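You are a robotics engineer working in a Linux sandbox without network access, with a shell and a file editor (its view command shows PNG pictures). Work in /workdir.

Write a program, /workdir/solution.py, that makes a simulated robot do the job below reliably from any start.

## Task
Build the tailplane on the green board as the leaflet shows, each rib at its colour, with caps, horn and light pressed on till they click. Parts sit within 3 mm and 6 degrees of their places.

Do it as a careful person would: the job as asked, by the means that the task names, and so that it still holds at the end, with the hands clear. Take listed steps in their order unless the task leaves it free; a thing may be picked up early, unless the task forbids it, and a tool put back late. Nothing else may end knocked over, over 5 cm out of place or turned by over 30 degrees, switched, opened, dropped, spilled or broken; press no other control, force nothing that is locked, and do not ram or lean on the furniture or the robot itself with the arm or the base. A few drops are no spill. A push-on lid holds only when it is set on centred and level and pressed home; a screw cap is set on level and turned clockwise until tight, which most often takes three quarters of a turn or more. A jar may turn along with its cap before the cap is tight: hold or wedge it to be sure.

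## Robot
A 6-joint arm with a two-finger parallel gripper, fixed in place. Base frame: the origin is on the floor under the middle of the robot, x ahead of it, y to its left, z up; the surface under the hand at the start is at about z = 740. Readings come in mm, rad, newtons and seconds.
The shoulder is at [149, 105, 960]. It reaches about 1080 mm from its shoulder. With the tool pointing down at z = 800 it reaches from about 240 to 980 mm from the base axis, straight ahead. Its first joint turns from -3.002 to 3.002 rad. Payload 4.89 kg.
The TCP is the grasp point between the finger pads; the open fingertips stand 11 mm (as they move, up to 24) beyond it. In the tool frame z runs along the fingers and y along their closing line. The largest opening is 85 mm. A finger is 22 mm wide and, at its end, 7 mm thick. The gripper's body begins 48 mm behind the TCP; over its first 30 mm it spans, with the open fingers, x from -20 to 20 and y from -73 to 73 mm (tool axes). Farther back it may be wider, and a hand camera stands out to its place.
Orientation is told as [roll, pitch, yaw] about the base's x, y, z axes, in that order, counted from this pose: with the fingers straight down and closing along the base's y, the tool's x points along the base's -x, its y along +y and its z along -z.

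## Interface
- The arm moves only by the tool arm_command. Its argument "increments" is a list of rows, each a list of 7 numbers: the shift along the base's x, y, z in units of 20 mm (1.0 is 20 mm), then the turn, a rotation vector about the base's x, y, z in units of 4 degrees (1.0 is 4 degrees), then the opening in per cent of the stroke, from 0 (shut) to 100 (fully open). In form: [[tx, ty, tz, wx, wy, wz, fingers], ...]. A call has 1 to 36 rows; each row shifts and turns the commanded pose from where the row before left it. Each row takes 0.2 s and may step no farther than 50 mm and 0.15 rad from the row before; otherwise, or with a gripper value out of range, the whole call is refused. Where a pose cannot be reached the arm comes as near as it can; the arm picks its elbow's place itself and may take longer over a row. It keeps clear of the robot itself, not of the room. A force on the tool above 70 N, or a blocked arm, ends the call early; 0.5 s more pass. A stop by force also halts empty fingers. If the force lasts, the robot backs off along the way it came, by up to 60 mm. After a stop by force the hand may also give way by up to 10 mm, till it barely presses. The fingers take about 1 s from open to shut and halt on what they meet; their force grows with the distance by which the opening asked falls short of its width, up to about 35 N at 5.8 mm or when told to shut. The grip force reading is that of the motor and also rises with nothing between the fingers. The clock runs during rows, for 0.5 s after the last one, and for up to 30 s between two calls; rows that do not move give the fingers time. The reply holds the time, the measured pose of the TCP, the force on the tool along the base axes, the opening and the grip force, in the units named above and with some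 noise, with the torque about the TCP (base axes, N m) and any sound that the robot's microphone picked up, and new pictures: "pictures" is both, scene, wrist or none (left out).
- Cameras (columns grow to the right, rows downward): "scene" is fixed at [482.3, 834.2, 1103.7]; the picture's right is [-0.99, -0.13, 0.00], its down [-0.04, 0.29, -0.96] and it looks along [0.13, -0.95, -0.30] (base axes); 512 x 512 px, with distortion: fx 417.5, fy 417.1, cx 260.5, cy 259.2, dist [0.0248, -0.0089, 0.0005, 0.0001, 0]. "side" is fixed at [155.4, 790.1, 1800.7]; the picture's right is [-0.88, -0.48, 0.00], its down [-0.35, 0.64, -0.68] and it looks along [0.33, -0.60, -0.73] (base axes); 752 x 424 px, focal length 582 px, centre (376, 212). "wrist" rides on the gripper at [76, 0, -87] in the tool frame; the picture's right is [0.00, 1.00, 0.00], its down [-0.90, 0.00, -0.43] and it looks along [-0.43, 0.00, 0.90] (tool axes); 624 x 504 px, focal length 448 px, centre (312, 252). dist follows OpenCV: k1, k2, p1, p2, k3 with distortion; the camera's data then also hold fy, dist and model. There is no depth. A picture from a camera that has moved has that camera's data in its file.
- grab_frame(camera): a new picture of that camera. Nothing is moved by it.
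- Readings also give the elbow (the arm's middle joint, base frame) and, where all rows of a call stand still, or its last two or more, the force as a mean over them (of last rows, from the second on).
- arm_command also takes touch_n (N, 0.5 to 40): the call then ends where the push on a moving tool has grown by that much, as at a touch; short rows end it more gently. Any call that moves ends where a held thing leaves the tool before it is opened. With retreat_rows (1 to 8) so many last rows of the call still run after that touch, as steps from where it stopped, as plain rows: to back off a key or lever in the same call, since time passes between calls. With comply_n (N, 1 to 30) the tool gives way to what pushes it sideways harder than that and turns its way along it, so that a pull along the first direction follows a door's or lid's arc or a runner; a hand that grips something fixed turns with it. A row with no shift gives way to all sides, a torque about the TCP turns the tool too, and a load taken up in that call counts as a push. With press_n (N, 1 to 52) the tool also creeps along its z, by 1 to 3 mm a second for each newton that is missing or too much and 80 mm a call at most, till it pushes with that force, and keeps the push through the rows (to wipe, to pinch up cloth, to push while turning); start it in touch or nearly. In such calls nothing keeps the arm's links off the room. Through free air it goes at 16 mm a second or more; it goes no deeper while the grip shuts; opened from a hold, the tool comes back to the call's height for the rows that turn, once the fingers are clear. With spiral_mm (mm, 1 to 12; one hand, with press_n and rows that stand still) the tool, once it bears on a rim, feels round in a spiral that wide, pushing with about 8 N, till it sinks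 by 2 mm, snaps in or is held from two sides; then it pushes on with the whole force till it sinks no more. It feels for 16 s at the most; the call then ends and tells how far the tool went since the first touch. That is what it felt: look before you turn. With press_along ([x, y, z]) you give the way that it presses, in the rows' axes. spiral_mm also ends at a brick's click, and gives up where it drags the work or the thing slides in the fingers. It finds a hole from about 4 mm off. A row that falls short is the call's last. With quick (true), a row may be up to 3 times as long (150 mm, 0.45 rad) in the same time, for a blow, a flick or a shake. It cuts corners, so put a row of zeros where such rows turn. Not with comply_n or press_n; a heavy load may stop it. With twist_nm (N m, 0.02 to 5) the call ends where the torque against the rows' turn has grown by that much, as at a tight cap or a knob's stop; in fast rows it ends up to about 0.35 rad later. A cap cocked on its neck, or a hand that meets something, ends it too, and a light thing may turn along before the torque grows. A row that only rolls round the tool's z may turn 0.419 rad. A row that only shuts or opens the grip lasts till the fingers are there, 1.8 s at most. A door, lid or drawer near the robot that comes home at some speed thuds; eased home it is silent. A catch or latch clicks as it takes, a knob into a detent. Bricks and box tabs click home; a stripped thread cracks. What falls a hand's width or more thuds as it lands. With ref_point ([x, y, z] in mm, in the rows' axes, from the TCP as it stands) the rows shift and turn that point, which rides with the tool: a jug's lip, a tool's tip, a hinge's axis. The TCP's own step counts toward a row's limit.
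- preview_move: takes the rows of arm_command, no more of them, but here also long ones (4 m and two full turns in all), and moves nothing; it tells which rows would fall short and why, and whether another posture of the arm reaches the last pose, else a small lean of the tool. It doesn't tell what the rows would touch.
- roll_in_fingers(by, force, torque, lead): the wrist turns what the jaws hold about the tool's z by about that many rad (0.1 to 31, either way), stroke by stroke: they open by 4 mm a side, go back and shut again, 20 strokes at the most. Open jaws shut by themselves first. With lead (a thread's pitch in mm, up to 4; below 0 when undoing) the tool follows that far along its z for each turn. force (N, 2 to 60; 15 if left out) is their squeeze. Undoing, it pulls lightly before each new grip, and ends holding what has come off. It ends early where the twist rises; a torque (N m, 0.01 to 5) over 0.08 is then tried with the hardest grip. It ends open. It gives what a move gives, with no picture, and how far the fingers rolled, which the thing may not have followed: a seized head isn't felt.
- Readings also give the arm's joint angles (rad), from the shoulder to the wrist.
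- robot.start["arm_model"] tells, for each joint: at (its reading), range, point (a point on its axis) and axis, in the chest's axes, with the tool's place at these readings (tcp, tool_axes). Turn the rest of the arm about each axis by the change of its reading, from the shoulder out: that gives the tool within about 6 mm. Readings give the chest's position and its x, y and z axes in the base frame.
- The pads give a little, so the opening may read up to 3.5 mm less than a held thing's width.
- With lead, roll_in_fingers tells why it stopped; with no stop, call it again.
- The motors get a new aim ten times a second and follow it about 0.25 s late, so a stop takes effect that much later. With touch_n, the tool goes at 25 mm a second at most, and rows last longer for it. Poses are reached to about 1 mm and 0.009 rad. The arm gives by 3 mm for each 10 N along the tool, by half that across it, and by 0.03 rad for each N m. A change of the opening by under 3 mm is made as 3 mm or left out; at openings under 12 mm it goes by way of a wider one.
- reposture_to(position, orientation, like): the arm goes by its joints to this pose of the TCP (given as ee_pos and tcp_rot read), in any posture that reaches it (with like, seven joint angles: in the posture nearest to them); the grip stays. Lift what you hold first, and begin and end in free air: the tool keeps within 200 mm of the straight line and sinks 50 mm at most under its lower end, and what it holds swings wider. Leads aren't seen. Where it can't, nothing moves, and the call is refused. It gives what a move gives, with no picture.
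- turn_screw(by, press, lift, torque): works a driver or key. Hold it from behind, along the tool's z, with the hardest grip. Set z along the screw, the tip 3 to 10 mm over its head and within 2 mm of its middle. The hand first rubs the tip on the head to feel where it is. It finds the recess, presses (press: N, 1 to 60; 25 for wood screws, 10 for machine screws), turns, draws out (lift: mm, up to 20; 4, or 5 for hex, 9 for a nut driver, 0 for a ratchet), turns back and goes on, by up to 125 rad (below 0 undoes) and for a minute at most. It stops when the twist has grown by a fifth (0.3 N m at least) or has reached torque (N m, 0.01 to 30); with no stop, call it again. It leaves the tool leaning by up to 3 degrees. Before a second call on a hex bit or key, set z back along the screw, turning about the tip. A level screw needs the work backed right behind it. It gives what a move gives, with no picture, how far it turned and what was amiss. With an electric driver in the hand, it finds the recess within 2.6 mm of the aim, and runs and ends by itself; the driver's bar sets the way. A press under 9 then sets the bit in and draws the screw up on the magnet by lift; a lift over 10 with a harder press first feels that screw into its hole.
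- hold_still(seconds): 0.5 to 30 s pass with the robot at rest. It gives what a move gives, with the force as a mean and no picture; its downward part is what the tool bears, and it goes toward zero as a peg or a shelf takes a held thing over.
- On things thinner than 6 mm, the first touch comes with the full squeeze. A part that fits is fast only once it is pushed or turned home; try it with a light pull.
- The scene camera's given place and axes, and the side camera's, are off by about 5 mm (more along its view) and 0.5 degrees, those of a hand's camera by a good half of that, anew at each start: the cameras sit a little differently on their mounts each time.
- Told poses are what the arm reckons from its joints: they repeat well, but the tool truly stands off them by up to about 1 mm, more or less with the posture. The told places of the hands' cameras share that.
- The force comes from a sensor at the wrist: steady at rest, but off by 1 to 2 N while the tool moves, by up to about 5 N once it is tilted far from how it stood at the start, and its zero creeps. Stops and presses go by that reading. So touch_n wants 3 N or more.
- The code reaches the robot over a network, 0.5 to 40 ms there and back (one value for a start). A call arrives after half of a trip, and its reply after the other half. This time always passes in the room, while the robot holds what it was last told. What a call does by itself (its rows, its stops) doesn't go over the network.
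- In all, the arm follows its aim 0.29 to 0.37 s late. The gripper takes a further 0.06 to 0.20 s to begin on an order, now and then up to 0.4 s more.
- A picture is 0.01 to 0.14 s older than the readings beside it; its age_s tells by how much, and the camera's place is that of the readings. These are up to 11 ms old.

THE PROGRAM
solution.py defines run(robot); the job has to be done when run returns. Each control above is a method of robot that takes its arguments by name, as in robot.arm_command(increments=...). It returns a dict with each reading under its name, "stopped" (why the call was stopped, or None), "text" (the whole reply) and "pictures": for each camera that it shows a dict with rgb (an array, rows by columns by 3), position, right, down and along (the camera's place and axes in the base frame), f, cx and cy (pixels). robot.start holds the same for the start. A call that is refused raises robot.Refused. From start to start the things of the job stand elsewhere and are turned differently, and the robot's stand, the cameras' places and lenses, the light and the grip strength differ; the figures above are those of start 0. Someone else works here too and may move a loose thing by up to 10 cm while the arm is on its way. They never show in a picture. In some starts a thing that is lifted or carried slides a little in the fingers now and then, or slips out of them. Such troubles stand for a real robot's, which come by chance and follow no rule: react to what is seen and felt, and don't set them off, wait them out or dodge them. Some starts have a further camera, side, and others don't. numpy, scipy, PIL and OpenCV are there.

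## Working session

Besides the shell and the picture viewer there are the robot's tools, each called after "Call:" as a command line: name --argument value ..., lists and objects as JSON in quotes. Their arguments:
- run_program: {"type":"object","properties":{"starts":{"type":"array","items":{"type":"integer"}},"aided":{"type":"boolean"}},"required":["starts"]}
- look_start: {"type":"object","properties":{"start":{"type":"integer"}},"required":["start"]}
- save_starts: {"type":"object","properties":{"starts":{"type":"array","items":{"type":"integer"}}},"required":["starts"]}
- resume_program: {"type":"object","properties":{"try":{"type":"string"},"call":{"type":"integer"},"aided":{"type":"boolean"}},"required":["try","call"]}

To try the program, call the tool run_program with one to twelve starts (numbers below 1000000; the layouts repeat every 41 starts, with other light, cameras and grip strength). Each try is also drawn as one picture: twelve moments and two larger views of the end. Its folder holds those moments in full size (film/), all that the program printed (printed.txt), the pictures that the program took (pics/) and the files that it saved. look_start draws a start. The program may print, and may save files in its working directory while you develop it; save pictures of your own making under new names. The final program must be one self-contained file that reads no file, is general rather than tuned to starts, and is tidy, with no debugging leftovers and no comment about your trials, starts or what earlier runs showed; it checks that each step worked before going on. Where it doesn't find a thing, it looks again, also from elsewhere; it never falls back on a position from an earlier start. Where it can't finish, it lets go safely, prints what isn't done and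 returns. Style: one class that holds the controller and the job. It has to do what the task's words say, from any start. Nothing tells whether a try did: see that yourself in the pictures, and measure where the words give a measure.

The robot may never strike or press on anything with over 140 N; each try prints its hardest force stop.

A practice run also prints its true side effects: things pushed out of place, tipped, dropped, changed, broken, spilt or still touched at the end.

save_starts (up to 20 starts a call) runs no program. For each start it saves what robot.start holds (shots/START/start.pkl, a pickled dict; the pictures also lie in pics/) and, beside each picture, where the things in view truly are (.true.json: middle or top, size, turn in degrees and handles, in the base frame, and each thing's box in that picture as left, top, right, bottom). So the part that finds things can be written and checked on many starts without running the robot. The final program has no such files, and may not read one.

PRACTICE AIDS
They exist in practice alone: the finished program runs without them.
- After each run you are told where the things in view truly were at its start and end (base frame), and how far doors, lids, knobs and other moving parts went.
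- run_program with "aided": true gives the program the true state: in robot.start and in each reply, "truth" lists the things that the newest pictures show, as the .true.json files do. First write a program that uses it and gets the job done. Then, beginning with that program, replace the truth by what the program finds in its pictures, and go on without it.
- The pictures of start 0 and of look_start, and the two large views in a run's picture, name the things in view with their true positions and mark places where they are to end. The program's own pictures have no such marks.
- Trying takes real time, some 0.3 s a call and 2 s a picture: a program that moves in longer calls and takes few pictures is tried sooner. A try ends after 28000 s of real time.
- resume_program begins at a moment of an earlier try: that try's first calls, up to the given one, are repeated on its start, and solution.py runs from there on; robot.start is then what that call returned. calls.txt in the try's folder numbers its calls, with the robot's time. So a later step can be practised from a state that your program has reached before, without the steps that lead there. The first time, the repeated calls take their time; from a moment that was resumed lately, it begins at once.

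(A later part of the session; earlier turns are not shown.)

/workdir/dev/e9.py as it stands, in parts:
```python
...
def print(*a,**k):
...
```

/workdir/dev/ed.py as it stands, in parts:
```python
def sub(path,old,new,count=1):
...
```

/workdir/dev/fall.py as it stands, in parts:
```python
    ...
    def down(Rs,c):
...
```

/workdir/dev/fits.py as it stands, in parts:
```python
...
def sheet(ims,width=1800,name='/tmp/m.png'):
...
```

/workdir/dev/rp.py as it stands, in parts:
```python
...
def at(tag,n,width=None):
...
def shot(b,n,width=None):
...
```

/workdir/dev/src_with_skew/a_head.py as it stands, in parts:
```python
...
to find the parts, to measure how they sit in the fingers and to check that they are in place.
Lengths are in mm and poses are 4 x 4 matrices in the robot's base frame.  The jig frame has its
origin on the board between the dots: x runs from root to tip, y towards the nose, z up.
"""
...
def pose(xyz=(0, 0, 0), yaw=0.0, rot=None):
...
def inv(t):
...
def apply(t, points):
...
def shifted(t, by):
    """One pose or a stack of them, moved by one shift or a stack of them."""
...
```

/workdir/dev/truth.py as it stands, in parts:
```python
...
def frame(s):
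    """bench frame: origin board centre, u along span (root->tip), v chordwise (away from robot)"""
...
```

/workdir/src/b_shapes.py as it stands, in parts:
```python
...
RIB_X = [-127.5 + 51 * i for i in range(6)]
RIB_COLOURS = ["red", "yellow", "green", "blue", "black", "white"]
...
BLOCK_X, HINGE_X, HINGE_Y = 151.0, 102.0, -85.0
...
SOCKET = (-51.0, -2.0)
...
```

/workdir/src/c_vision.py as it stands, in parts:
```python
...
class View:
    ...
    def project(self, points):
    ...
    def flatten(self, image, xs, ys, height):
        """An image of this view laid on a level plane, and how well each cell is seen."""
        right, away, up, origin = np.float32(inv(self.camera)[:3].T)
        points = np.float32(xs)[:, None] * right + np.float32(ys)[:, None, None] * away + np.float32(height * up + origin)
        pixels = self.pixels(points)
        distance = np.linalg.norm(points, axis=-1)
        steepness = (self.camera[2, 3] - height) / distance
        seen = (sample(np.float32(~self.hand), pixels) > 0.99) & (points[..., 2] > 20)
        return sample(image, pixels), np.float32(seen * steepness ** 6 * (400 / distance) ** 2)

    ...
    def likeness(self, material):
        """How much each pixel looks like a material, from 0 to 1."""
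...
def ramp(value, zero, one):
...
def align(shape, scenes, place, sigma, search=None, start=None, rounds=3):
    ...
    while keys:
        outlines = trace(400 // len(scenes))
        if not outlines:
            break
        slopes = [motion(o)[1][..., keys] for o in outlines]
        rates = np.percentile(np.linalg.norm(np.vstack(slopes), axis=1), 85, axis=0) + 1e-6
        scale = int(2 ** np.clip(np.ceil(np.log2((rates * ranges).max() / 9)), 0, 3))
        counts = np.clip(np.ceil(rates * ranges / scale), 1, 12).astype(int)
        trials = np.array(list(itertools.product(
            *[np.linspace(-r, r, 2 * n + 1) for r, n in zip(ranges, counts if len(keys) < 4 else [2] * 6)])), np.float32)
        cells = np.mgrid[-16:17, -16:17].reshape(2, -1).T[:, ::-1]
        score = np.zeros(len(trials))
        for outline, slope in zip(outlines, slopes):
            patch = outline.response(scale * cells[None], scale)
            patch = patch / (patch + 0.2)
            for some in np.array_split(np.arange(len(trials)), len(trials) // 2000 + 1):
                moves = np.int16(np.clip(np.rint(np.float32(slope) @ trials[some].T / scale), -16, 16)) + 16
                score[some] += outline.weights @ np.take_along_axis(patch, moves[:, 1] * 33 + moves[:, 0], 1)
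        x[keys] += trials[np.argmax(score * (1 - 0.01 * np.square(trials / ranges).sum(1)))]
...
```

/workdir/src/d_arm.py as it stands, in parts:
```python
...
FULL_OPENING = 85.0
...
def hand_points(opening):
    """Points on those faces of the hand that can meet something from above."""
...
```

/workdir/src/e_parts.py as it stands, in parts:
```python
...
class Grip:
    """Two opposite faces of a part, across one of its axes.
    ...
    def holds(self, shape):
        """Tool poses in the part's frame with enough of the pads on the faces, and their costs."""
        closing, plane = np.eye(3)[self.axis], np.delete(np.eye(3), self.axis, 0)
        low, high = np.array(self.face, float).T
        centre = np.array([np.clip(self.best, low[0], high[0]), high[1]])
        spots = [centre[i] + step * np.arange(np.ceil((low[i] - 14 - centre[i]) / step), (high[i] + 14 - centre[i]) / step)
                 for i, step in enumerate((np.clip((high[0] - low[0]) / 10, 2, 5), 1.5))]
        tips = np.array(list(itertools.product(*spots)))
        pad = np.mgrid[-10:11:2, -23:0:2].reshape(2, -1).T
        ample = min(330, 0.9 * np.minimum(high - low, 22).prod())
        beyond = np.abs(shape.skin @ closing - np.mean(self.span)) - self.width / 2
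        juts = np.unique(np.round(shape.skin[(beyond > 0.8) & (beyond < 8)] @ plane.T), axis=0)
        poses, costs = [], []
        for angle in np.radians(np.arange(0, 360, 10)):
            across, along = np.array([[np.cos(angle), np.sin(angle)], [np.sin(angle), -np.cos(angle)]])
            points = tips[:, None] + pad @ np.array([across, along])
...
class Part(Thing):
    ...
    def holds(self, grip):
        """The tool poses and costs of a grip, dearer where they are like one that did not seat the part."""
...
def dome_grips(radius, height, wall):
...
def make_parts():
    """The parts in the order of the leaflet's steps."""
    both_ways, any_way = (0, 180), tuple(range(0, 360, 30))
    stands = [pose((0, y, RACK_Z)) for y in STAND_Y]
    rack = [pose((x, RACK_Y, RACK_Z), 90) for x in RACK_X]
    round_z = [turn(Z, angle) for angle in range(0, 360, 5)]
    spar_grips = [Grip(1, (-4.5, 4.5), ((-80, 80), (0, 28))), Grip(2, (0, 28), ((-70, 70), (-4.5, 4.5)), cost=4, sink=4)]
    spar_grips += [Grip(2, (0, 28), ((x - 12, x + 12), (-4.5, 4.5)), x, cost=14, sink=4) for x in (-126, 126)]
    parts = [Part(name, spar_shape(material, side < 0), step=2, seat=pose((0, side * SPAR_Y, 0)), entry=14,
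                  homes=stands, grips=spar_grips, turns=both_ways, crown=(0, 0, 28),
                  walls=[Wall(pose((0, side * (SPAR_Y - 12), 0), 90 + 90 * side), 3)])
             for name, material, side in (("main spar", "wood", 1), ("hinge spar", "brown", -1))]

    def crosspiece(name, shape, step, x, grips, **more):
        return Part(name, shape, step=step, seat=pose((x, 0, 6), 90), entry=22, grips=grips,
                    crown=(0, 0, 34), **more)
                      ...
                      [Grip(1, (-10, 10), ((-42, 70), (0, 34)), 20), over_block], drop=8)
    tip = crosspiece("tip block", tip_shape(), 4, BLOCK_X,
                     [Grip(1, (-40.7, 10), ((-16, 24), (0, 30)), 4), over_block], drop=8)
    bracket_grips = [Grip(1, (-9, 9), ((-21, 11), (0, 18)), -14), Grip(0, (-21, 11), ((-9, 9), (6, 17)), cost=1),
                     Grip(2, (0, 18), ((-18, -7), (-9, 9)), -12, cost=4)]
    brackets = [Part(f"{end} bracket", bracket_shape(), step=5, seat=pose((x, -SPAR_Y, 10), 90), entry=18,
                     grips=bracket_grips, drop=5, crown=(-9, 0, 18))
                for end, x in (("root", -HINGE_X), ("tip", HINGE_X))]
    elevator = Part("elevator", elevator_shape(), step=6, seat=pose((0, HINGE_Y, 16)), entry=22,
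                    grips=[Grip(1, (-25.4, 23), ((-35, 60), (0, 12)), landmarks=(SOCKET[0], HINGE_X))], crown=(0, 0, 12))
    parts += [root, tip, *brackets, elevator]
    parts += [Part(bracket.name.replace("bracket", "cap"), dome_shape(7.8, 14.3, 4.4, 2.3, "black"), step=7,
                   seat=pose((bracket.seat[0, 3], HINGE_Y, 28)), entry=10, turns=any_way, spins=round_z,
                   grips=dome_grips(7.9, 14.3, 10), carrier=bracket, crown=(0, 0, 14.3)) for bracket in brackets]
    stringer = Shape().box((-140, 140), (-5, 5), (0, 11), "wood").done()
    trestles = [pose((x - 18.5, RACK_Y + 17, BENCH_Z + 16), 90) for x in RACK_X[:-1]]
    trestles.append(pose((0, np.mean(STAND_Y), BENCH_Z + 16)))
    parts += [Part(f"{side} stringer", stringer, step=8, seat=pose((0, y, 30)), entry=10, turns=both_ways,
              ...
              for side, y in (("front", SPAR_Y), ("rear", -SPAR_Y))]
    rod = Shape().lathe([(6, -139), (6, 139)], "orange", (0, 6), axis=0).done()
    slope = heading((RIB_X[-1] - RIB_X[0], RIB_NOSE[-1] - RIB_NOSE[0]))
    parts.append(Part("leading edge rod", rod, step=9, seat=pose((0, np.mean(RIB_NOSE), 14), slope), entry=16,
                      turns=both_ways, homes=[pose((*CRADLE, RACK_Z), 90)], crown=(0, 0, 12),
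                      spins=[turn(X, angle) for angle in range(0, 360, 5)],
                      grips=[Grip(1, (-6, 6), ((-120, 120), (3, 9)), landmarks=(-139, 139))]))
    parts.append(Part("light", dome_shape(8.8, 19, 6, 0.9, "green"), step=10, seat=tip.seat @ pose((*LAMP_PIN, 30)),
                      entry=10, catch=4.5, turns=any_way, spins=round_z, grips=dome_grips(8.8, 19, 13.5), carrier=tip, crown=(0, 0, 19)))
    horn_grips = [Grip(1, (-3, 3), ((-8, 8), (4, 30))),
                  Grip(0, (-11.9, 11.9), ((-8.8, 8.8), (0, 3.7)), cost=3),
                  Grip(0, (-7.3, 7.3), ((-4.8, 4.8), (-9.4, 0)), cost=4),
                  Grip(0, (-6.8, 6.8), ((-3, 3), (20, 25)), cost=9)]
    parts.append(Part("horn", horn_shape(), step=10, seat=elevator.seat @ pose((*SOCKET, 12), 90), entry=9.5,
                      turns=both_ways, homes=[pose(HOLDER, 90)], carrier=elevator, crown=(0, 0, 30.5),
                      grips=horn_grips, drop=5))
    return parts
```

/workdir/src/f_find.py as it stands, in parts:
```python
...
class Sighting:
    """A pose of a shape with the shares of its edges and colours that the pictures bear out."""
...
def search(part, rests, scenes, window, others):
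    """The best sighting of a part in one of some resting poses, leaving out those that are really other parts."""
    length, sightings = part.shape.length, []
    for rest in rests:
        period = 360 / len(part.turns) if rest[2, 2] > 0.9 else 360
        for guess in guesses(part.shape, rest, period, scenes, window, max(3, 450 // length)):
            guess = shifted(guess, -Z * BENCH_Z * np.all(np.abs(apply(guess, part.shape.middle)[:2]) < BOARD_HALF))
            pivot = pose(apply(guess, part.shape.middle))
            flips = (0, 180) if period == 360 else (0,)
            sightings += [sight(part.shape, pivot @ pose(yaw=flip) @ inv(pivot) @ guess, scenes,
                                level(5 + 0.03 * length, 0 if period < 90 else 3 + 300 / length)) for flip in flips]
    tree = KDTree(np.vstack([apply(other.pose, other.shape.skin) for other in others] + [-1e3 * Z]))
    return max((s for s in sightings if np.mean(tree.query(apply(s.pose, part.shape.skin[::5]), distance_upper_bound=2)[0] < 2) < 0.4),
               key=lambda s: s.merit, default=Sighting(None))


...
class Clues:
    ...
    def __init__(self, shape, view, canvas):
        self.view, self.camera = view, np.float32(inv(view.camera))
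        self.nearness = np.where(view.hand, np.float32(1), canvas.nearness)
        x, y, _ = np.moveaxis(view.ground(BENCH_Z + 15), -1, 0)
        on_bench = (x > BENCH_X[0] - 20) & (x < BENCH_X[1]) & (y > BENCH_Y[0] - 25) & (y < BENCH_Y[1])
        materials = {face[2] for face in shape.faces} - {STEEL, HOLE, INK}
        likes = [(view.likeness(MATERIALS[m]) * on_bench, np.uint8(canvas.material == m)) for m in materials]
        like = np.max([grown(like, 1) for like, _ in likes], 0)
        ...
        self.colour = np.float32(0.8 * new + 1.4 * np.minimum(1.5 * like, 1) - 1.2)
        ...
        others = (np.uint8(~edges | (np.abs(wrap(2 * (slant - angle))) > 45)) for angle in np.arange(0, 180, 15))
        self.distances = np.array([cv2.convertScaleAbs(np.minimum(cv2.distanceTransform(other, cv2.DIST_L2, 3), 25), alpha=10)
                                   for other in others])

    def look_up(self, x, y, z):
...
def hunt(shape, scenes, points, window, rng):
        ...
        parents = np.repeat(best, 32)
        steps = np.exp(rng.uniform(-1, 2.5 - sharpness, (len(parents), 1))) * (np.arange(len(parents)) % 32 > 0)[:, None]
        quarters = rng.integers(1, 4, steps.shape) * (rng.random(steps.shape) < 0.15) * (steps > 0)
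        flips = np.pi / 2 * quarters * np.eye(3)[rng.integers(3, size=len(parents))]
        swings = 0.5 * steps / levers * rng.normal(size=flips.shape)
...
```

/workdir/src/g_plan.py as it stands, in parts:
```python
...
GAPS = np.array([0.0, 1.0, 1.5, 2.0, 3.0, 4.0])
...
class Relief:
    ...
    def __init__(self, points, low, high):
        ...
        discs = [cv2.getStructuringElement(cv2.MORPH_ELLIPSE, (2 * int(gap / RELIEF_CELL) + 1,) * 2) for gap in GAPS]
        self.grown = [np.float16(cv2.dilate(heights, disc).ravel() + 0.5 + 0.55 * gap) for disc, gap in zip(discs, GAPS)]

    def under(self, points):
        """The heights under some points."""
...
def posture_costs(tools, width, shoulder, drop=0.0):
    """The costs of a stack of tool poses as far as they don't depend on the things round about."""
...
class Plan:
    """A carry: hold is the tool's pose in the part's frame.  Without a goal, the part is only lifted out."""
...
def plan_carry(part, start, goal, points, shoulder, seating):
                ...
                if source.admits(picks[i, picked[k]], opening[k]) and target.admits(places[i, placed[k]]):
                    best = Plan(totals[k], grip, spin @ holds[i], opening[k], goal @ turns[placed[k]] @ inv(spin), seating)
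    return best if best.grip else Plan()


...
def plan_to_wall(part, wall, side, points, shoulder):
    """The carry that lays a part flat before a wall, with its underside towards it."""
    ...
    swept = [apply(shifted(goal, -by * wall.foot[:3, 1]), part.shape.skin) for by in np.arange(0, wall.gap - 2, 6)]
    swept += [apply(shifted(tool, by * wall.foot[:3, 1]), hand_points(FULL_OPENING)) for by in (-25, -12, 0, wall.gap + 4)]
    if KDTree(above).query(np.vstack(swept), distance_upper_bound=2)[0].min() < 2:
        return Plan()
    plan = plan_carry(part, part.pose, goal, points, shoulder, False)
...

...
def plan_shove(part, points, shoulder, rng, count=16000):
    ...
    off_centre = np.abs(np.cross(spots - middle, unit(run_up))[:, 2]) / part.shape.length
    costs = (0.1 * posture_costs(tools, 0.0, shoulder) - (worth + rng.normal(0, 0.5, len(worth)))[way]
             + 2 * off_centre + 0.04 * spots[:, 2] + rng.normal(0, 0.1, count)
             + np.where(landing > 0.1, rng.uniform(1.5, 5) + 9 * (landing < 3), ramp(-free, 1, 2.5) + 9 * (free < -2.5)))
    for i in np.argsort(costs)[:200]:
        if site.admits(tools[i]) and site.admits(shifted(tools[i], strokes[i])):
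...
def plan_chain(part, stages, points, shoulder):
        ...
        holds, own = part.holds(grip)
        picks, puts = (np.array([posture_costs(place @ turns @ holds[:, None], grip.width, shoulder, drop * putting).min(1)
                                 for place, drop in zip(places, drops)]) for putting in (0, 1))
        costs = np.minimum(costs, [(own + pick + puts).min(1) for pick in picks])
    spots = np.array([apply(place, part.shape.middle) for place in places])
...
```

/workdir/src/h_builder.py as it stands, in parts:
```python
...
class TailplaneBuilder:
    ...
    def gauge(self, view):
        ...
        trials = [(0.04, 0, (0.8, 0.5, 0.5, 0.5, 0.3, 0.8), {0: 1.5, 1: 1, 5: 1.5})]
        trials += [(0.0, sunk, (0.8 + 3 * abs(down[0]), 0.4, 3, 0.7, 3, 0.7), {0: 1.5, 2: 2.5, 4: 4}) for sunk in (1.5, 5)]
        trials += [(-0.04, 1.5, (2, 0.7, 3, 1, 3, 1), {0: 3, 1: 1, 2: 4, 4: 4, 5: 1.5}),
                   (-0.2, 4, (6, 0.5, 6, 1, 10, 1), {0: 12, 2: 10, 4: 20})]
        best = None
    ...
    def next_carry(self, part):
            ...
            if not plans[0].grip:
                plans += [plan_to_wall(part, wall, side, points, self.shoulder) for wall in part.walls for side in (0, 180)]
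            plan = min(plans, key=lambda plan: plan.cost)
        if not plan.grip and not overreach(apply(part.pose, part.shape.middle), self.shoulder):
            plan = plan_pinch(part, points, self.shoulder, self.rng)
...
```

```bash
cd /workdir/dev; cat > /tmp/e.py <<'E'
from ed import *
sub('a_head.py','''Lengths are in mm and poses are 4 x 4 matrices in the robot's base frame.  The jig frame has its
origin on the board between the dots: x runs from root to tip, y towards the nose, z up.''','''Lengths are in mm, angles in degrees, and poses are 4 x 4 matrices in the jig frame.  This has its
origin on the board between the dots: x runs from root to tip, y towards the nose, z up.''')
sub('c_vision.py','''        points = np.float32(xs)[:, None] * right + np.float32(ys)[:, None, None] * away + np.float32(height * up + origin)
''','''        points = (np.float32(xs)[:, None] * right + np.float32(ys)[:, None, None] * away
                  + np.float32(height * up + origin))
''')
sub('c_vision.py','''        trials = np.array(list(itertools.product(
            *[np.linspace(-r, r, 2 * n + 1) for r, n in zip(ranges, counts if len(keys) < 4 else [2] * 6)])), np.float32)
''','''        axes = [np.linspace(-r, r, 2 * n + 1) for r, n in zip(ranges, counts if len(keys) < 4 else [2] * 6)]
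        trials = np.array(list(itertools.product(*axes)), np.float32)
''')
sub('e_parts.py','''        spots = [centre[i] + step * np.arange(np.ceil((low[i] - 14 - centre[i]) / step), (high[i] + 14 - centre[i]) / step)
                 for i, step in enumerate((np.clip((high[0] - low[0]) / 10, 2, 5), 1.5))]
''','''        steps = np.clip((high[0] - low[0]) / 10, 2, 5), 1.5
        spots = [middle + step * np.arange(np.ceil((a - 14 - middle) / step), (b + 14 - middle) / step)
                 for a, middle, b, step in zip(low, centre, high, steps)]
''')
sub('e_parts.py','''((-80, 80), (0, 28))), Grip(2, (0, 28), ((-70, 70)''','''((-80, 80), (0, 28))),
                  Grip(2, (0, 28), ((-70, 70)''')
sub('e_parts.py','''pose((0, HINGE_Y, 16)), entry=22,
                    grips=[Grip(1, (-25.4, 23), ((-35, 60), (0, 12)), landmarks=(SOCKET[0], HINGE_X))], crown=(0, 0, 12))''','''pose((0, HINGE_Y, 16)), entry=22, crown=(0, 0, 12),
                    grips=[Grip(1, (-25.4, 23), ((-35, 60), (0, 12)), landmarks=(SOCKET[0], HINGE_X))])''')
sub('e_parts.py','''grips=dome_grips(8.8, 19, 13.5), carrier=tip, crown=(0, 0, 19)))''','''grips=dome_grips(8.8, 19, 13.5),
                      carrier=tip, crown=(0, 0, 19)))''')
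sub('f_find.py','''    return max((s for s in sightings if np.mean(tree.query(apply(s.pose, part.shape.skin[::5]), distance_upper_bound=2)[0] < 2) < 0.4),
               key=lambda s: s.merit, default=Sighting(None))
''','''
    def is_apart(seen):
        return np.mean(tree.query(apply(seen.pose, part.shape.skin[::5]), distance_upper_bound=2)[0] < 2) < 0.4

    return max(filter(is_apart, sightings), key=lambda s: s.merit, default=Sighting(None))
''')
sub('f_find.py','''        self.distances = np.array([cv2.convertScaleAbs(np.minimum(cv2.distanceTransform(other, cv2.DIST_L2, 3), 25), alpha=10)
                                   for other in others])
''','''        distances = (np.minimum(cv2.distanceTransform(other, cv2.DIST_L2, 3), 25) for other in others)
        self.distances = np.array([cv2.convertScaleAbs(distance, alpha=10) for distance in distances])
''')
sub('f_find.py','''        steps = np.exp(rng.uniform(-1, 2.5 - sharpness, (len(parents), 1))) * (np.arange(len(parents)) % 32 > 0)[:, None]
''','''        steps = np.exp(rng.uniform(-1, 2.5 - sharpness, (len(parents), 1)))
        steps[::32] = 0
''')
sub('g_plan.py','''        self.grown = [np.float16(cv2.dilate(heights, disc).ravel() + 0.5 + 0.55 * gap) for disc, gap in zip(discs, GAPS)]
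''','''        self.grown = [np.float16(cv2.dilate(heights, disc).ravel() + 0.5 + 0.55 * gap)
                      for disc, gap in zip(discs, GAPS)]
''')
sub('g_plan.py','''                    best = Plan(totals[k], grip, spin @ holds[i], opening[k], goal @ turns[placed[k]] @ inv(spin), seating)
''','''                    turned_goal = goal @ turns[placed[k]] @ inv(spin)
                    best = Plan(totals[k], grip, spin @ holds[i], opening[k], turned_goal, seating)
''')
sub('g_plan.py','''    swept += [apply(shifted(tool, by * wall.foot[:3, 1]), hand_points(FULL_OPENING)) for by in (-25, -12, 0, wall.gap + 4)]
''','''    swept += [apply(shifted(tool, by * wall.foot[:3, 1]), hand_points(FULL_OPENING))
              for by in (-25, -12, 0, wall.gap + 4)]
''')
sub('g_plan.py','''    costs = (0.1 * posture_costs(tools, 0.0, shoulder) - (worth + rng.normal(0, 0.5, len(worth)))[way]
             + 2 * off_centre + 0.04 * spots[:, 2] + rng.normal(0, 0.1, count)
             + np.where(landing > 0.1, rng.uniform(1.5, 5) + 9 * (landing < 3), ramp(-free, 1, 2.5) + 9 * (free < -2.5)))
''','''    on_top, beside = rng.uniform(1.5, 5) + 9 * (landing < 3), ramp(-free, 1, 2.5) + 9 * (free < -2.5)
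    costs = (0.1 * posture_costs(tools, 0.0, shoulder) - (worth + rng.normal(0, 0.5, len(worth)))[way]
             + 2 * off_centre + 0.04 * spots[:, 2] + rng.normal(0, 0.1, count)
             + np.where(landing > 0.1, on_top, beside))
''')
sub('g_plan.py','''        picks, puts = (np.array([posture_costs(place @ turns @ holds[:, None], grip.width, shoulder, drop * putting).min(1)
                                 for place, drop in zip(places, drops)]) for putting in (0, 1))
''','''        hands = turns @ holds[:, None]
        picks, puts = (np.array([posture_costs(place @ hands, grip.width, shoulder, drop * putting).min(1)
                                 for place, drop in zip(places, drops)]) for putting in (0, 1))
''')
sub('h_builder.py','''        trials += [(0.0, sunk, (0.8 + 3 * abs(down[0]), 0.4, 3, 0.7, 3, 0.7), {0: 1.5, 2: 2.5, 4: 4}) for sunk in (1.5, 5)]
''','''        trials += [(0.0, sunk, (0.8 + 3 * abs(down[0]), 0.4, 3, 0.7, 3, 0.7), {0: 1.5, 2: 2.5, 4: 4})
                   for sunk in (1.5, 5)]
''')
sub('h_builder.py','''                plans += [plan_to_wall(part, wall, side, points, self.shoulder) for wall in part.walls for side in (0, 180)]
''','''                plans += [plan_to_wall(part, wall, side, points, self.shoulder)
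                          for wall in part.walls for side in (0, 180)]
''')
E
PYTHONPATH=.:$PYTHONPATH python /tmp/e.py; cd ..; awk 'length>120{print FILENAME": "FNR": "length}' src/*.py; ./mk.sh dev/dbg.py; cd dev; cat > /tmp/t.py <<'E'
from t19 import *
seen={}
for run in sorted(glob.glob('/workdir/runs/0[0-3]*')):
    s=int(run.split('start')[-1])%41
    if os.path.exists(run+'/widths.pkl') and os.path.exists(run+'/start.pkl') and any(int(f.split('state')[-1][:-4])<45 for f in glob.glob(run+'/state*.pkl')): seen[s]=run
for s,run in sorted(seen.items()):
  try:
    b=at(os.path.basename(run),45); c=[int(l.split()[0]) for l in open(run+'/calls.txt') if 'grab_frame' in l][2]
    v=shot(b,c); out=[]
    for x in RIB_X:
        px=v.project(np.array([[x,0,0.]]))[0].round().astype(int)
        out.append(max(RIB_COLOURS,key=lambda m:v.likeness(m)[px[1]-1:px[1]+2,px[0]-1:px[0]+2].mean()))
    print(s,out==list(RIB_COLOURS) or out,end='; ')
  except Exception as e: print(s,'err',type(e).__name__,end='; ')
E
PYTHONPATH=.:$PYTHONPATH python /tmp/t.py
```

```text
0 ['red', 'yellow', 'green', 'blue', 'black', 'red']; 1 ['red', 'yellow', 'green', 'blue', 'red', 'white']; 2 ['red', 'yellow', 'green', 'blue', 'black', 'red']; 3 ['red', 'yellow', 'green', 'blue', 'red', 'white']; 4 ['red', 'yellow', 'green', 'blue', 'red', 'red']; 5 ['red', 'yellow', 'green', 'blue', 'black', 'red']; 6 ['red', 'red', 'green', 'blue', 'black', 'white']; 7 ['red', 'yellow', 'green', 'blue', 'red', 'white']; 8 ['red', 'yellow', 'green', 'blue', 'red', 'red']; 9 ['red', 'yellow', 'green', 'blue', 'red', 'red']; 10 ['red', 'yellow', 'green', 'blue', 'red', 'white']; 11 ['red', 'yellow', 'green', 'blue', 'black', 'red']; 12 ['red', 'yellow', 'green', 'blue', 'red', 'red']; 13 ['red', 'yellow', 'green', 'blue',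 'red', 'white']; 14 ['red', 'yellow', 'green', 'blue', 'black', 'red']; 15 ['red', 'yellow', 'green', 'blue', 'red', 'red']; 16 ['red', 'yellow', 'green', 'blue', 'white', 'red']; 17 ['red', 'yellow', 'green', 'blue', 'black', 'red']; 18 ['red', 'yellow', 'green', 'blue', 'red', 'red']; 19 ['red', 'yellow', 'green', 'blue', 'red', 'red']; 20 ['red', 'yellow', 'green', 'blue', 'red', 'red']; 21 ['red', 'yellow', 'green', 'blue', 'red', 'white']; 22 ['red', 'yellow', 'green', 'blue', 'red', 'red']; 23 ['red', 'yellow', 'green', 'blue', 'black', 'red']; 24 err IndexError; 25 ['red', 'yellow', 'green', 'blue', 'red', 'white']; 26 True; 27 ['red', 'yellow', 'green', 'blue', 'red', 'white']; /tmp/t.py:12: RuntimeWarning: Mean of empty slice.
  out.append(max(RIB_COLOURS,key=lambda m:v.likeness(m)[px[1]-1:px[1]+2,px[0]-1:px[0]+2].mean()))
numpy/_core/_methods.py:144: RuntimeWarning: invalid value encountered in divide
  ret = ret.dtype.type(ret / rcount)
```

```bash
cd /workdir/dev; cat > /tmp/t.py <<'E'
from t19 import *
seen={}; ims=[]
for run in sorted(glob.glob('/workdir/runs/0[0-3]*')):
    s=int(run.split('start')[-1])%41
    if os.path.exists(run+'/widths.pkl') and os.path.exists(run+'/start.pkl') and any(int(f.split('state')[-1][:-4])<45 for f in glob.glob(run+'/state*.pkl')): seen[s]=run
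for s,run in sorted(seen.items()):
  try:
    b=at(os.path.basename(run),45); c=[int(l.split()[0]) for l in open(run+'/calls.txt') if 'grab_frame' in l][2]
    v=shot(b,c); xs,ys=np.meshgrid(np.arange(-150,150.),np.arange(14,-14.,-1))
    px=np.float32(v.project(np.c_[xs.ravel(),ys.ravel(),0*xs.ravel()])).reshape(*xs.shape,2)
    ims.append(cv2.remap(np.clip(255*(v.rgb[...,::-1]/255.)**0.77,0,255).astype(np.uint8),px[...,0],px[...,1],cv2.INTER_LINEAR))
  except Exception as e: print(s,'err',type(e).__name__,end='; ')
sheet(ims,920)
E
PYTHONPATH=.:$PYTHONPATH python /tmp/t.py
```

```text
24 err IndexError; 
```

View /tmp/m.png

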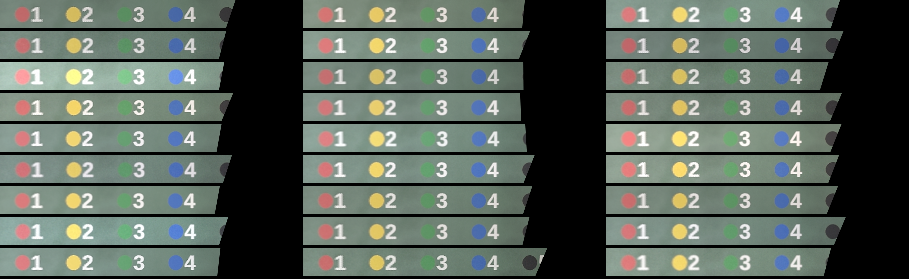

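Call:
run_program --starts '[45,46,47,48,49,50]'

```text
start 45: the program ran to its end; ended at 927 s after 463 calls; force stops 0; side effects: none; picture: runs/035_start45/film.png
truly, at the start (base frame, mm): main spar middle [595.0, -150.0, 758.0], turned -90.0 degrees; hinge spar middle [639.0, -150.0, 758.0], turned -90.0 degrees; red rib middle [676.0, 204.0, 761.0], turned -90.0 degrees; yellow rib middle [674.0, 93.0, 761.0], turned -90.0 degrees; green rib middle [671.0, 278.0, 761.0], turned -90.0 degrees; blue rib middle [669.0, 167.0, 761.0], turned -90.0 degrees; black rib middle [666.0, 241.0, 761.0], turned -90.0 degrees; white rib middle [664.0, 130.0, 761.0], turned -90.0 degrees; root block middle [884.0, 169.0, 757.0], turned -89.0 degrees; tip block middle [848.0, 245.0, 760.0], turned -83.0 degrees; hinge bracket middle [900.0, 106.0, 754.0], turned -41.0 degrees; hinge bracket middle [943.0, -2.0, 754.0], turned -6.0 degrees; elevator middle [728.0, -563.0, 746.0], turned -2.0 degrees; stringer middle [797.0, -373.0, 745.0], turned -4.0 degrees; stringer middle [836.0, -431.0, 745.0], turned 8.0 degrees; leading edge rod middle [790.0, -481.0, 750.0], turned 0.0 degrees
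truly, at the end (base frame, mm): main spar middle [840.0, -150.0, 766.0], turned -90.0 degrees; hinge spar middle [770.0, -150.0, 766.0], turned -90.0 degrees; red rib middle [831.0, -23.0, 775.0], turned -90.0 degrees; yellow rib middle [829.0, -74.0, 775.0], turned -90.0 degrees; green rib middle [826.0, -124.0, 775.0], turned -90.0 degrees; blue rib middle [824.0, -176.0, 775.0], turned -90.0 degrees; black rib middle [821.0, -226.0, 775.0], turned -90.0 degrees; white rib middle [819.0, -277.0, 775.0], turned -90.0 degrees; root block middle [832.0, 1.0, 775.0], turned -90.0 degrees; tip block middle [818.0, -317.0, 778.0], turned -90.0 degrees; hinge bracket middle [742.0, -48.0, 776.0], turned -91.0 degrees; hinge bracket middle [743.0, -253.0, 776.0], turned -90.0 degrees; elevator middle [716.0, -150.0, 774.0], turned -90.0 degrees; stringer middle [840.0, -152.0, 792.0], turned 90.0 degrees; stringer middle [770.0, -150.0, 788.0], turned -90.0 degrees; leading edge rod middle [890.0, -152.0, 772.0], turned -96.0 degrees
Trouble: the fingers missed the root cap.
The tailplane is built.

start 46: the program ran to its end; ended at 845 s after 409 calls; force stops 0; side effects: none; picture: runs/035_start46/film.png
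truly, at the start (base frame, mm): main spar middle [595.0, -150.0, 758.0], turned -90.0 degrees; hinge spar middle [639.0, -150.0, 758.0], turned -90.0 degrees; red rib middle [676.0, 204.0, 761.0], turned -90.0 degrees; yellow rib middle [674.0, 93.0, 761.0], turned -90.0 degrees; green rib middle [671.0, 278.0, 761.0], turned -90.0 degrees; blue rib middle [669.0, 167.0, 761.0], turned -90.0 degrees; black rib middle [666.0, 241.0, 761.0], turned -90.0 degrees; white rib middle [664.0, 130.0, 761.0], turned -90.0 degrees; root block middle [875.0, 187.0, 757.0], turned -98.0 degrees; tip block middle [940.0, 275.0, 760.0], turned 72.0 degrees; hinge bracket middle [848.0, 130.0, 754.0], turned -90.0 degrees; hinge bracket middle [855.0, 93.0, 754.0], turned 94.0 degrees; elevator middle [846.0, -568.0, 746.0], turned 7.0 degrees; stringer middle [867.0, -373.0, 745.0], turned -1.0 degrees; stringer middle [808.0, -438.0, 745.0], turned -1.0 degrees; leading edge rod middle [790.0, -481.0, 750.0], turned 0.0 degrees
truly, at the end (base frame, mm): main spar middle [840.0, -150.0, 766.0], turned -90.0 degrees; hinge spar middle [770.0, -150.0, 766.0], turned -90.0 degrees; red rib middle [832.0, -23.0, 775.0], turned -90.0 degrees; yellow rib middle [829.0, -74.0, 775.0], turned -90.0 degrees; green rib middle [827.0, -124.0, 775.0], turned -90.0 degrees; blue rib middle [824.0, -175.0, 775.0], turned -90.0 degrees; black rib middle [822.0, -226.0, 775.0], turned -90.0 degrees; white rib middle [819.0, -277.0, 775.0], turned -90.0 degrees; root block middle [833.0, 1.0, 775.0], turned -90.0 degrees; tip block middle [818.0, -317.0, 778.0], turned -90.0 degrees; hinge bracket middle [743.0, -49.0, 776.0], turned -88.0 degrees; hinge bracket middle [743.0, -253.0,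 776.0], turned -89.0 degrees; elevator middle [716.0, -153.0, 774.0], turned -90.0 degrees; stringer middle [841.0, -150.0, 787.0], turned 90.0 degrees; stringer middle [770.0, -150.0, 788.0], turned -90.0 degrees; leading edge rod middle [890.0, -151.0, 772.0], turned -95.0 degrees
The tailplane is built.

start 47: the program ran to its end; ended at 1018 s after 461 calls; force stops 0; side effects: none; picture: runs/035_start47/film.png
truly, at the start (base frame, mm): main spar middle [562.0, -121.0, 754.0], turned -92.0 degrees; hinge spar middle [639.0, 0.0, 758.0], turned -90.0 degrees; red rib middle [676.0, 354.0, 761.0], turned -90.0 degrees; yellow rib middle [674.0, 243.0, 761.0], turned -90.0 degrees; green rib middle [671.0, 428.0, 761.0], turned -90.0 degrees; blue rib middle [669.0, 317.0, 761.0], turned -90.0 degrees; black rib middle [666.0, 391.0, 761.0], turned -90.0 degrees; white rib middle [664.0, 280.0, 761.0], turned -90.0 degrees; root block middle [877.0, 335.0, 757.0], turned -90.0 degrees; tip block middle [908.0, 406.0, 760.0], turned -83.0 degrees; hinge bracket middle [982.0, 236.0, 754.0], turned 168.0 degrees; hinge bracket middle [895.0, 276.0, 754.0], turned -65.0 degrees; elevator middle [842.0, -505.0, 746.0], turned 165.0 degrees; stringer middle [780.0, -239.0, 745.0], turned 8.0 degrees; stringer middle [791.0, -302.0, 745.0], turned -1.0 degrees; leading edge rod middle [836.0, -368.0, 746.0], turned 5.0 degrees
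truly, at the end (base frame, mm): main spar middle [840.0, 0.0, 766.0], turned -90.0 degrees; hinge spar middle [770.0, 0.0, 766.0], turned -90.0 degrees; red rib middle [832.0, 128.0, 775.0], turned -90.0 degrees; yellow rib middle [829.0, 77.0, 775.0], turned -90.0 degrees; green rib middle [827.0, 26.0, 775.0], turned -90.0 degrees; blue rib middle [824.0, -25.0, 775.0], turned -90.0 degrees; black rib middle [822.0, -76.0, 775.0], turned -90.0 degrees; white rib middle [819.0, -127.0, 775.0], turned -90.0 degrees; root block middle [833.0, 151.0, 775.0], turned -90.0 degrees; tip block middle [818.0, -166.0, 778.0], turned -90.0 degrees; hinge bracket middle [743.0, -102.0, 776.0], turned -89.0 degrees; hinge bracket middle [743.0, 102.0, 776.0], turned -90.0 degrees; elevator middle [717.0, -1.0, 774.0], turned -90.0 degrees; stringer middle [841.0, 0.0, 787.0], turned -90.0 degrees; stringer middle [771.0, 0.0, 788.0], turned -90.0 degrees; leading edge rod middle [891.0, 0.0, 772.0], turned -96.0 degrees
The tailplane is built.

start 48: the program ran to its end; ended at 845 s after 404 calls; force stops 0; side effects: none; picture: runs/035_start48/film.png
truly, at the start (base frame, mm): main spar middle [421.0, -209.0, 758.0], turned -135.0 degrees; hinge spar middle [452.0, -240.0, 758.0], turned -135.0 degrees; red rib middle [728.0, -16.0, 761.0], turned -135.0 degrees; yellow rib middle [648.0, -93.0, 761.0], turned -135.0 degrees; green rib middle [777.0, 40.0, 761.0], turned -135.0 degrees; blue rib middle [697.0, -37.0, 761.0], turned -135.0 degrees; black rib middle [747.0, 17.0, 761.0], turned -135.0 degrees; white rib middle [667.0, -60.0, 761.0], turned -135.0 degrees; root block middle [836.0, -314.0, 757.0], turned -160.0 degrees; tip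 block middle [982.0, -176.0, 760.0], turned 47.0 degrees; hinge bracket middle [665.0, -479.0, 754.0], turned -49.0 degrees; hinge bracket middle [784.0, -133.0, 754.0], turned 161.0 degrees; elevator middle [331.0, -802.0, 746.0], turned 126.0 degrees; stringer middle [375.0, -493.0, 745.0], turned -45.0 degrees; stringer middle [358.0, -532.0, 745.0], turned -42.0 degrees; leading edge rod middle [318.0, -642.0, 746.0], turned -45.0 degrees
truly, at the end (base frame, mm): main spar middle [594.0, -382.0, 766.0], turned -135.0 degrees; hinge spar middle [545.0, -333.0, 766.0], turned -135.0 degrees; red rib middle [678.0, -286.0, 775.0], turned -135.0 degrees; yellow rib middle [640.0, -320.0, 775.0], turned -135.0 degrees; green rib middle [603.0, -354.0, 775.0], turned -135.0 degrees; blue rib middle [564.0, -389.0, 775.0], turned -135.0 degrees; black rib middle [527.0, -423.0, 775.0], turned -135.0 degrees; white rib middle [489.0, -457.0, 775.0], turned -135.0 degrees; root block middle [696.0, -270.0, 775.0], turned -135.0 degrees; tip block middle [460.0, -485.0, 778.0], turned -135.0 degrees; hinge bracket middle [454.0, -386.0, 776.0], turned -135.0 degrees; hinge bracket middle [598.0, -242.0, 776.0], turned -135.0 degrees; elevator middle [508.0, -295.0, 774.0], turned -135.0 degrees; stringer middle [593.0, -383.0, 787.0], turned -135.0 degrees; stringer middle [544.0, -333.0, 788.0], turned -135.0 degrees; leading edge rod middle [629.0, -417.0, 772.0], turned 39.0 degrees
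The tailplane is built.

start 49: the program ran to its end; ended at 1890 s after 648 calls; force stops 0; side effects: none; picture: runs/035_start49/film.png
truly, at the start (base frame, mm): main spar middle [645.0, -100.0, 758.0], turned -90.0 degrees; hinge spar middle [606.0, 117.0, 754.0], turned -91.0 degrees; red rib middle [726.0, 254.0, 761.0], turned -90.0 degrees; yellow rib middle [724.0, 143.0, 761.0], turned -90.0 degrees; green rib middle [721.0, 328.0, 761.0], turned -90.0 degrees; blue rib middle [719.0, 217.0, 761.0], turned -90.0 degrees; black rib middle [716.0, 291.0, 761.0], turned -90.0 degrees; white rib middle [714.0, 180.0, 761.0], turned -90.0 degrees; root block middle [1048.0, 246.0, 757.0], turned 28.0 degrees; tip block middle [886.0, 325.0, 760.0], turned 79.0 degrees; hinge bracket middle [915.0, 217.0, 754.0], turned 58.0 degrees; hinge bracket middle [868.0, 148.0, 754.0], turned -83.0 degrees; elevator middle [933.0, -553.0, 746.0], turned 174.0 degrees; stringer middle [847.0, -345.0, 745.0], turned 3.0 degrees; stringer middle [850.0, -395.0, 745.0], turned -2.0 degrees; leading edge rod middle [840.0, -431.0, 750.0], turned 0.0 degrees
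truly, at the end (base frame, mm): main spar middle [890.0, -99.0, 766.0], turned 90.0 degrees; hinge spar middle [820.0, -99.0, 766.0], turned -90.0 degrees; red rib middle [882.0, 28.0, 775.0], turned -90.0 degrees; yellow rib middle [879.0, -23.0, 775.0], turned -90.0 degrees; green rib middle [877.0, -73.0, 775.0], turned -90.0 degrees; blue rib middle [874.0, -125.0, 775.0], turned -90.0 degrees; black rib middle [871.0, -176.0, 775.0], turned -90.0 degrees; white rib middle [869.0, -227.0, 775.0], turned -90.0 degrees; root block middle [1135.0, 204.0, 757.0], turned 25.0 degrees; tip block middle [868.0, -266.0, 778.0], turned -90.0 degrees; hinge bracket middle [915.0, 217.0, 754.0], turned 58.0 degrees; hinge bracket middle [868.0, 148.0, 754.0], turned -83.0 degrees; elevator middle [933.0, -553.0, 746.0], turned 174.0 degrees; stringer middle [847.0, -345.0, 745.0], turned 3.0 degrees; stringer middle [850.0, -395.0, 745.0], turned -2.0 degrees; leading edge rod middle [840.0, -431.0, 750.0], turned 0.0 degrees
Trouble: the main spar slipped out of the fingers.
Stopped: step 4 of the leaflet could not be finished.
Not in place: root block, root bracket, tip bracket, elevator, root cap, tip cap, front stringer, rear stringer, leading edge rod, light, horn.

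start 50: the program ran to its end; ended at 1054 s after 495 calls; force stops 0; side effects: none; picture: runs/035_start50/film.png
truly, at the start (base frame, mm): main spar middle [495.0, -150.0, 758.0], turned -90.0 degrees; hinge spar middle [539.0, -150.0, 758.0], turned -90.0 degrees; red rib middle [576.0, 204.0, 761.0], turned -90.0 degrees; yellow rib middle [574.0, 93.0, 761.0], turned -90.0 degrees; green rib middle [571.0, 278.0, 761.0], turned -90.0 degrees; blue rib middle [569.0, 167.0, 761.0], turned -90.0 degrees; black rib middle [566.0, 241.0, 761.0], turned -90.0 degrees; white rib middle [564.0, 130.0, 761.0], turned -90.0 degrees; root block middle [835.0, 206.0, 757.0], turned 91.0 degrees; tip block middle [776.0, 275.0, 760.0], turned -91.0 degrees; hinge bracket middle [963.0, 50.0, 754.0], turned 87.0 degrees; hinge bracket middle [795.0, 97.0, 754.0], turned 16.0 degrees; elevator middle [762.0, -643.0, 746.0], turned 11.0 degrees; stringer middle [677.0, -371.0, 745.0], turned -3.0 degrees; stringer middle [690.0, -410.0, 745.0], turned -2.0 degrees; leading edge rod middle [686.0, -529.0, 746.0], turned 7.0 degrees
truly, at the end (base frame, mm): main spar middle [740.0, -150.0, 766.0], turned -90.0 degrees; hinge spar middle [670.0, -150.0, 766.0], turned -90.0 degrees; red rib middle [732.0, -23.0, 775.0], turned -90.0 degrees; yellow rib middle [729.0, -74.0, 775.0], turned -90.0 degrees; green rib middle [726.0, -124.0, 775.0], turned -90.0 degrees; blue rib middle [724.0, -175.0, 775.0], turned -90.0 degrees; black rib middle [721.0, -226.0, 775.0], turned -90.0 degrees; white rib middle [719.0, -277.0, 775.0], turned -90.0 degrees; root block middle [733.0, 1.0, 775.0], turned -90.0 degrees; tip block middle [718.0, -317.0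, 778.0], turned -90.0 degrees; hinge bracket middle [644.0, -252.0, 776.0], turned -90.0 degrees; hinge bracket middle [643.0, -48.0, 776.0], turned -90.0 degrees; elevator middle [618.0, -149.0, 774.0], turned -90.0 degrees; stringer middle [670.0, -150.0, 788.0], turned -90.0 degrees; stringer middle [740.0, -149.0, 787.0], turned -90.0 degrees; leading edge rod middle [790.0, -150.0, 772.0], turned -96.0 degrees
Trouble: the blue rib slipped out of the fingers.
Trouble: the blue rib slipped out of the fingers.
Trouble: the rear stringer slipped out of the fingers.
The tailplane is built.
```

```bash
cd /workdir; awk '/== front stringer/{f=1} f' runs/035_start45/log.txt | cut -c1-170 | head -70
```

```text
== front stringer (after #339, t=662)
   plan cost 11.1 w 10 open 15 tip [100.    0.    3.5] lean 10 10  goal [  0.  35.  30.   0.   0. 180.] 0.6s
   #341 confirm sup 0.51 col 1.00 [ 1.6 -0.   0.  -0.   0.   0. ]
   #346 took w 9.9
   #348 gauge sup 0.56 col 1.00 [ 0.8  0.1  0.1 -0.   0.   0.1] +- [0.3 0.1 0.5 0.5 0.3 0.3] w 9.9 0.2s
   offset board sup 0.80 col 1.00 [ 0.6  0.6  0.1  0.  -0.  -0.1]
      #353 {'touch_n': 9} tcp [-94.   35.6  59.2] F [ 0.2 -1.2  7.3] T [ -8. -18.   0.] w 9.9  
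   lower drop 0 short 1.2 off [ 0.8 -0.4  1.8  0.1 -0.3 -0.3]
== rear stringer (after #355, t=694)
   plan cost 5.2 w 10 open 24 tip [-95.    0.    3.5] lean 0 0  goal [  0. -35.  30.   0.   0.   0.] 0.3s
   #357 confirm sup 0.50 col 1.00 [ 1.6 -0.1  0.   0.   0.   0. ]
   #362 took w 9.9
   #364 gauge sup 0.57 col 1.00 [ 0.1 -0.1 -0.   0.   0.  -0.1] +- [0.2 0.1 0.5 0.5 0.3 0.1] w 9.9 0.2s
   offset board sup 0.83 col 1.00 [0.  0.2 0.  0.  0.  0. ]
      #367 {'touch_n': 9} tcp [-94.6 -35.   58.5] F [-0.2 -1.   4.7] T [-3.  6.  2.] w 9.9  
   lower drop 0 short 0.5 off [-0.2 -0.8  0.6 -0.2 -0.1 -0.2]
   #375 misfit hinge spar       1.6 [-0.1 -0.3  0.3  0.2 -0.1 -0.4] 3 
   #375 misfit tip bracket      3.1 [ 0.2 -0.2  0.   0.   0.2 -0.1] 3 !!
   #375 misfit elevator         1.7 [ 0.2  0.1  1.2  0.3 -0.2  0.1] 3 
   #375 misfit front stringer   10.4 [ 0.3  1.2  5.   5.6 -2.2  0. ] 3 !!
   #383 misfit front stringer   2.1 [ 0.1 -0.9  0.2 -0.  -0.1 -0.5] 4 
   #383 misfit rear stringer    0.8 [0. 0. 0. 0. 0. 0.] 3 
   check 6s
== leading edge rod (after #383, t=760)
   plan cost 12.5 w 12 open 26 tip [0. 0. 3.] lean 0 0  goal [ 0.  84.3 14.   0.   0.  -5.8] 0.7s
   #385 confirm sup 0.70 col 1.00 [-0.1 -2.   0.  -0.  -0.   0. ]
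   #390 took w 11.5
   #392 gauge sup 0.61 col 1.00 [-0.  -0.1 -0.3  0.   0.1 -0.3] +- [0.8 0.1 0.4 0.5 0.3 0.1] w 11.5 0.3s
   offset board sup 0.71 col 1.00 [ 0.4  0.   0.1  0.  -0.  -0.1]
      #395 {'touch_n': 9} tcp [ 0.1 84.7 39.9] F [0.6 0.5 1.9] T [ 1. -0. 12.] w 11.5  
   lower drop 0 short -1.3 off [-0.1  0.3 -1.3  0.1 -0.2  0.1]
   #403 misfit white rib        2.7 [-0.3 -0.2  0.   0.   0.2  0.6] 3 !!
   #403 misfit elevator         1.6 [ 0.1  0.3  1.1  0.5 -0.2  0.1] 3 
   #403 misfit front stringer   10.2 [ 0.4  1.2  5.1  5.3 -2.1  0. ] 3 !!
   #411 misfit front stringer   3.4 [ 0.1 -1.4  0.4 -0.  -0.2 -0.8] 4 !!
   #411 misfit leading edge rod 1.0 [0. 0. 0. 0. 0. 0.] 3 
   check 6s
== light (after #411, t=827)
   plan cost 8.7 w 18 open 32 tip [3.5 2.  7.5] lean 20 20  goal [178.    7.8  36.    0.    0.  -30. ] 0.4s
   #413 confirm sup 0.80 col 1.00 [ 0.4 -0.6 -0.  -0.  -0.   0.1]
   #418 took w 17.6
   #420 gauge sup 0.80 col 1.00 [ 0.4 -0.1  0.1  0.   0.  -0. ] +- [0.3 0.2 0.4 0.5 0.3 0.8] w 17.6 0.3s
   offset tip block sup 0.31 col 1.00 [0. 0. 0. 0. 0. 0.]
      #423 {'touch_n': 9} tcp [173.8   7.9  70.6] F [-0.  -0.2  1.7] T [4. 4. 2.] w 17.6 stopped in row 6: touch 
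      #424 {} tcp [173.8   7.9  70.6] F [-0.2 -1.3  4.7] T [3. 4. 3.] w 17.6  
      #425 {} tcp [173.8   7.9  70.5] F [-0.7 -2.1  8.3] T [0. 1. 2.] w 17.6  
      #426 {} tcp [173.8   7.9  70.2] F [-1.1 -2.8 11.2] T [-5.  0.  1.] w 17.6  
      #427 {} tcp [173.7   8.2  66.4] F [0.4 0.2 7.6] T [6. 1. 3.] w 17.6  heard: snap
   lower drop 0 short -0.5 off [ 0.4  0.4 -0.5  0.3 -0.2  0. ]
   #428 push [22] clicked True
== horn (after #430, t=860)
   plan cost 0.5 w 6 open 20 tip [ 0.   0.  10.5] lean 0 0  goal [-50.9 -86.9  29.    0.2  -0.5  90.1] 0.8s
   #432 confirm sup 0.77 col 1.00 [-0.1 -0.2 -0.  -0.  -0.  -0.2]
   #438 took w 6.1
   #440 gauge sup 0.62 col 1.00 [ 0.1 -0.1  1.5  0.1 -2.5 -0.1] +- [0.7 0.3 1.  0.6 0.9 0.7] w 6.1 0.2s
   offset elevator sup 0.47 col 1.00 [ 0.2 -0.5  0.1  0.   0.   0.1]
      #443 {'touch_n': 9} tcp [-50.7 -87.3  64.8] F [0.4 0.2 0.9] T [-2.  5.  2.] w 6.1  
   lower drop 0 short -1.4 off [ 0.2 -0.  -1.4  0.  -0.1 -0.1]
      #444 {'press_n': 22} tcp [-50.9 -86.5  63.1] F [ 0.1 -3.9 21.3] T [15. 14.  3.] w 6.1  heard: snap
   #445 push [22] clicked True
   #453 misfit white rib        1.6 [-0.3  0.1 -0.   0.   0.2  1. ] 3 
   #453 misfit elevator         2.0 [0.8 0.2 1.  0.2 0.2 0.2] 3 
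   #453 misfit front stringer   12.0 [ 0.6  1.2  5.2  5.5 -2.8 -0.1] 3 !!
   #461 misfit front stringer   3.1 [ 0.2 -1.3  0.4  0.4 -0.3 -0.6] 4 !!
   check 6s
end #463 cpu 119
```

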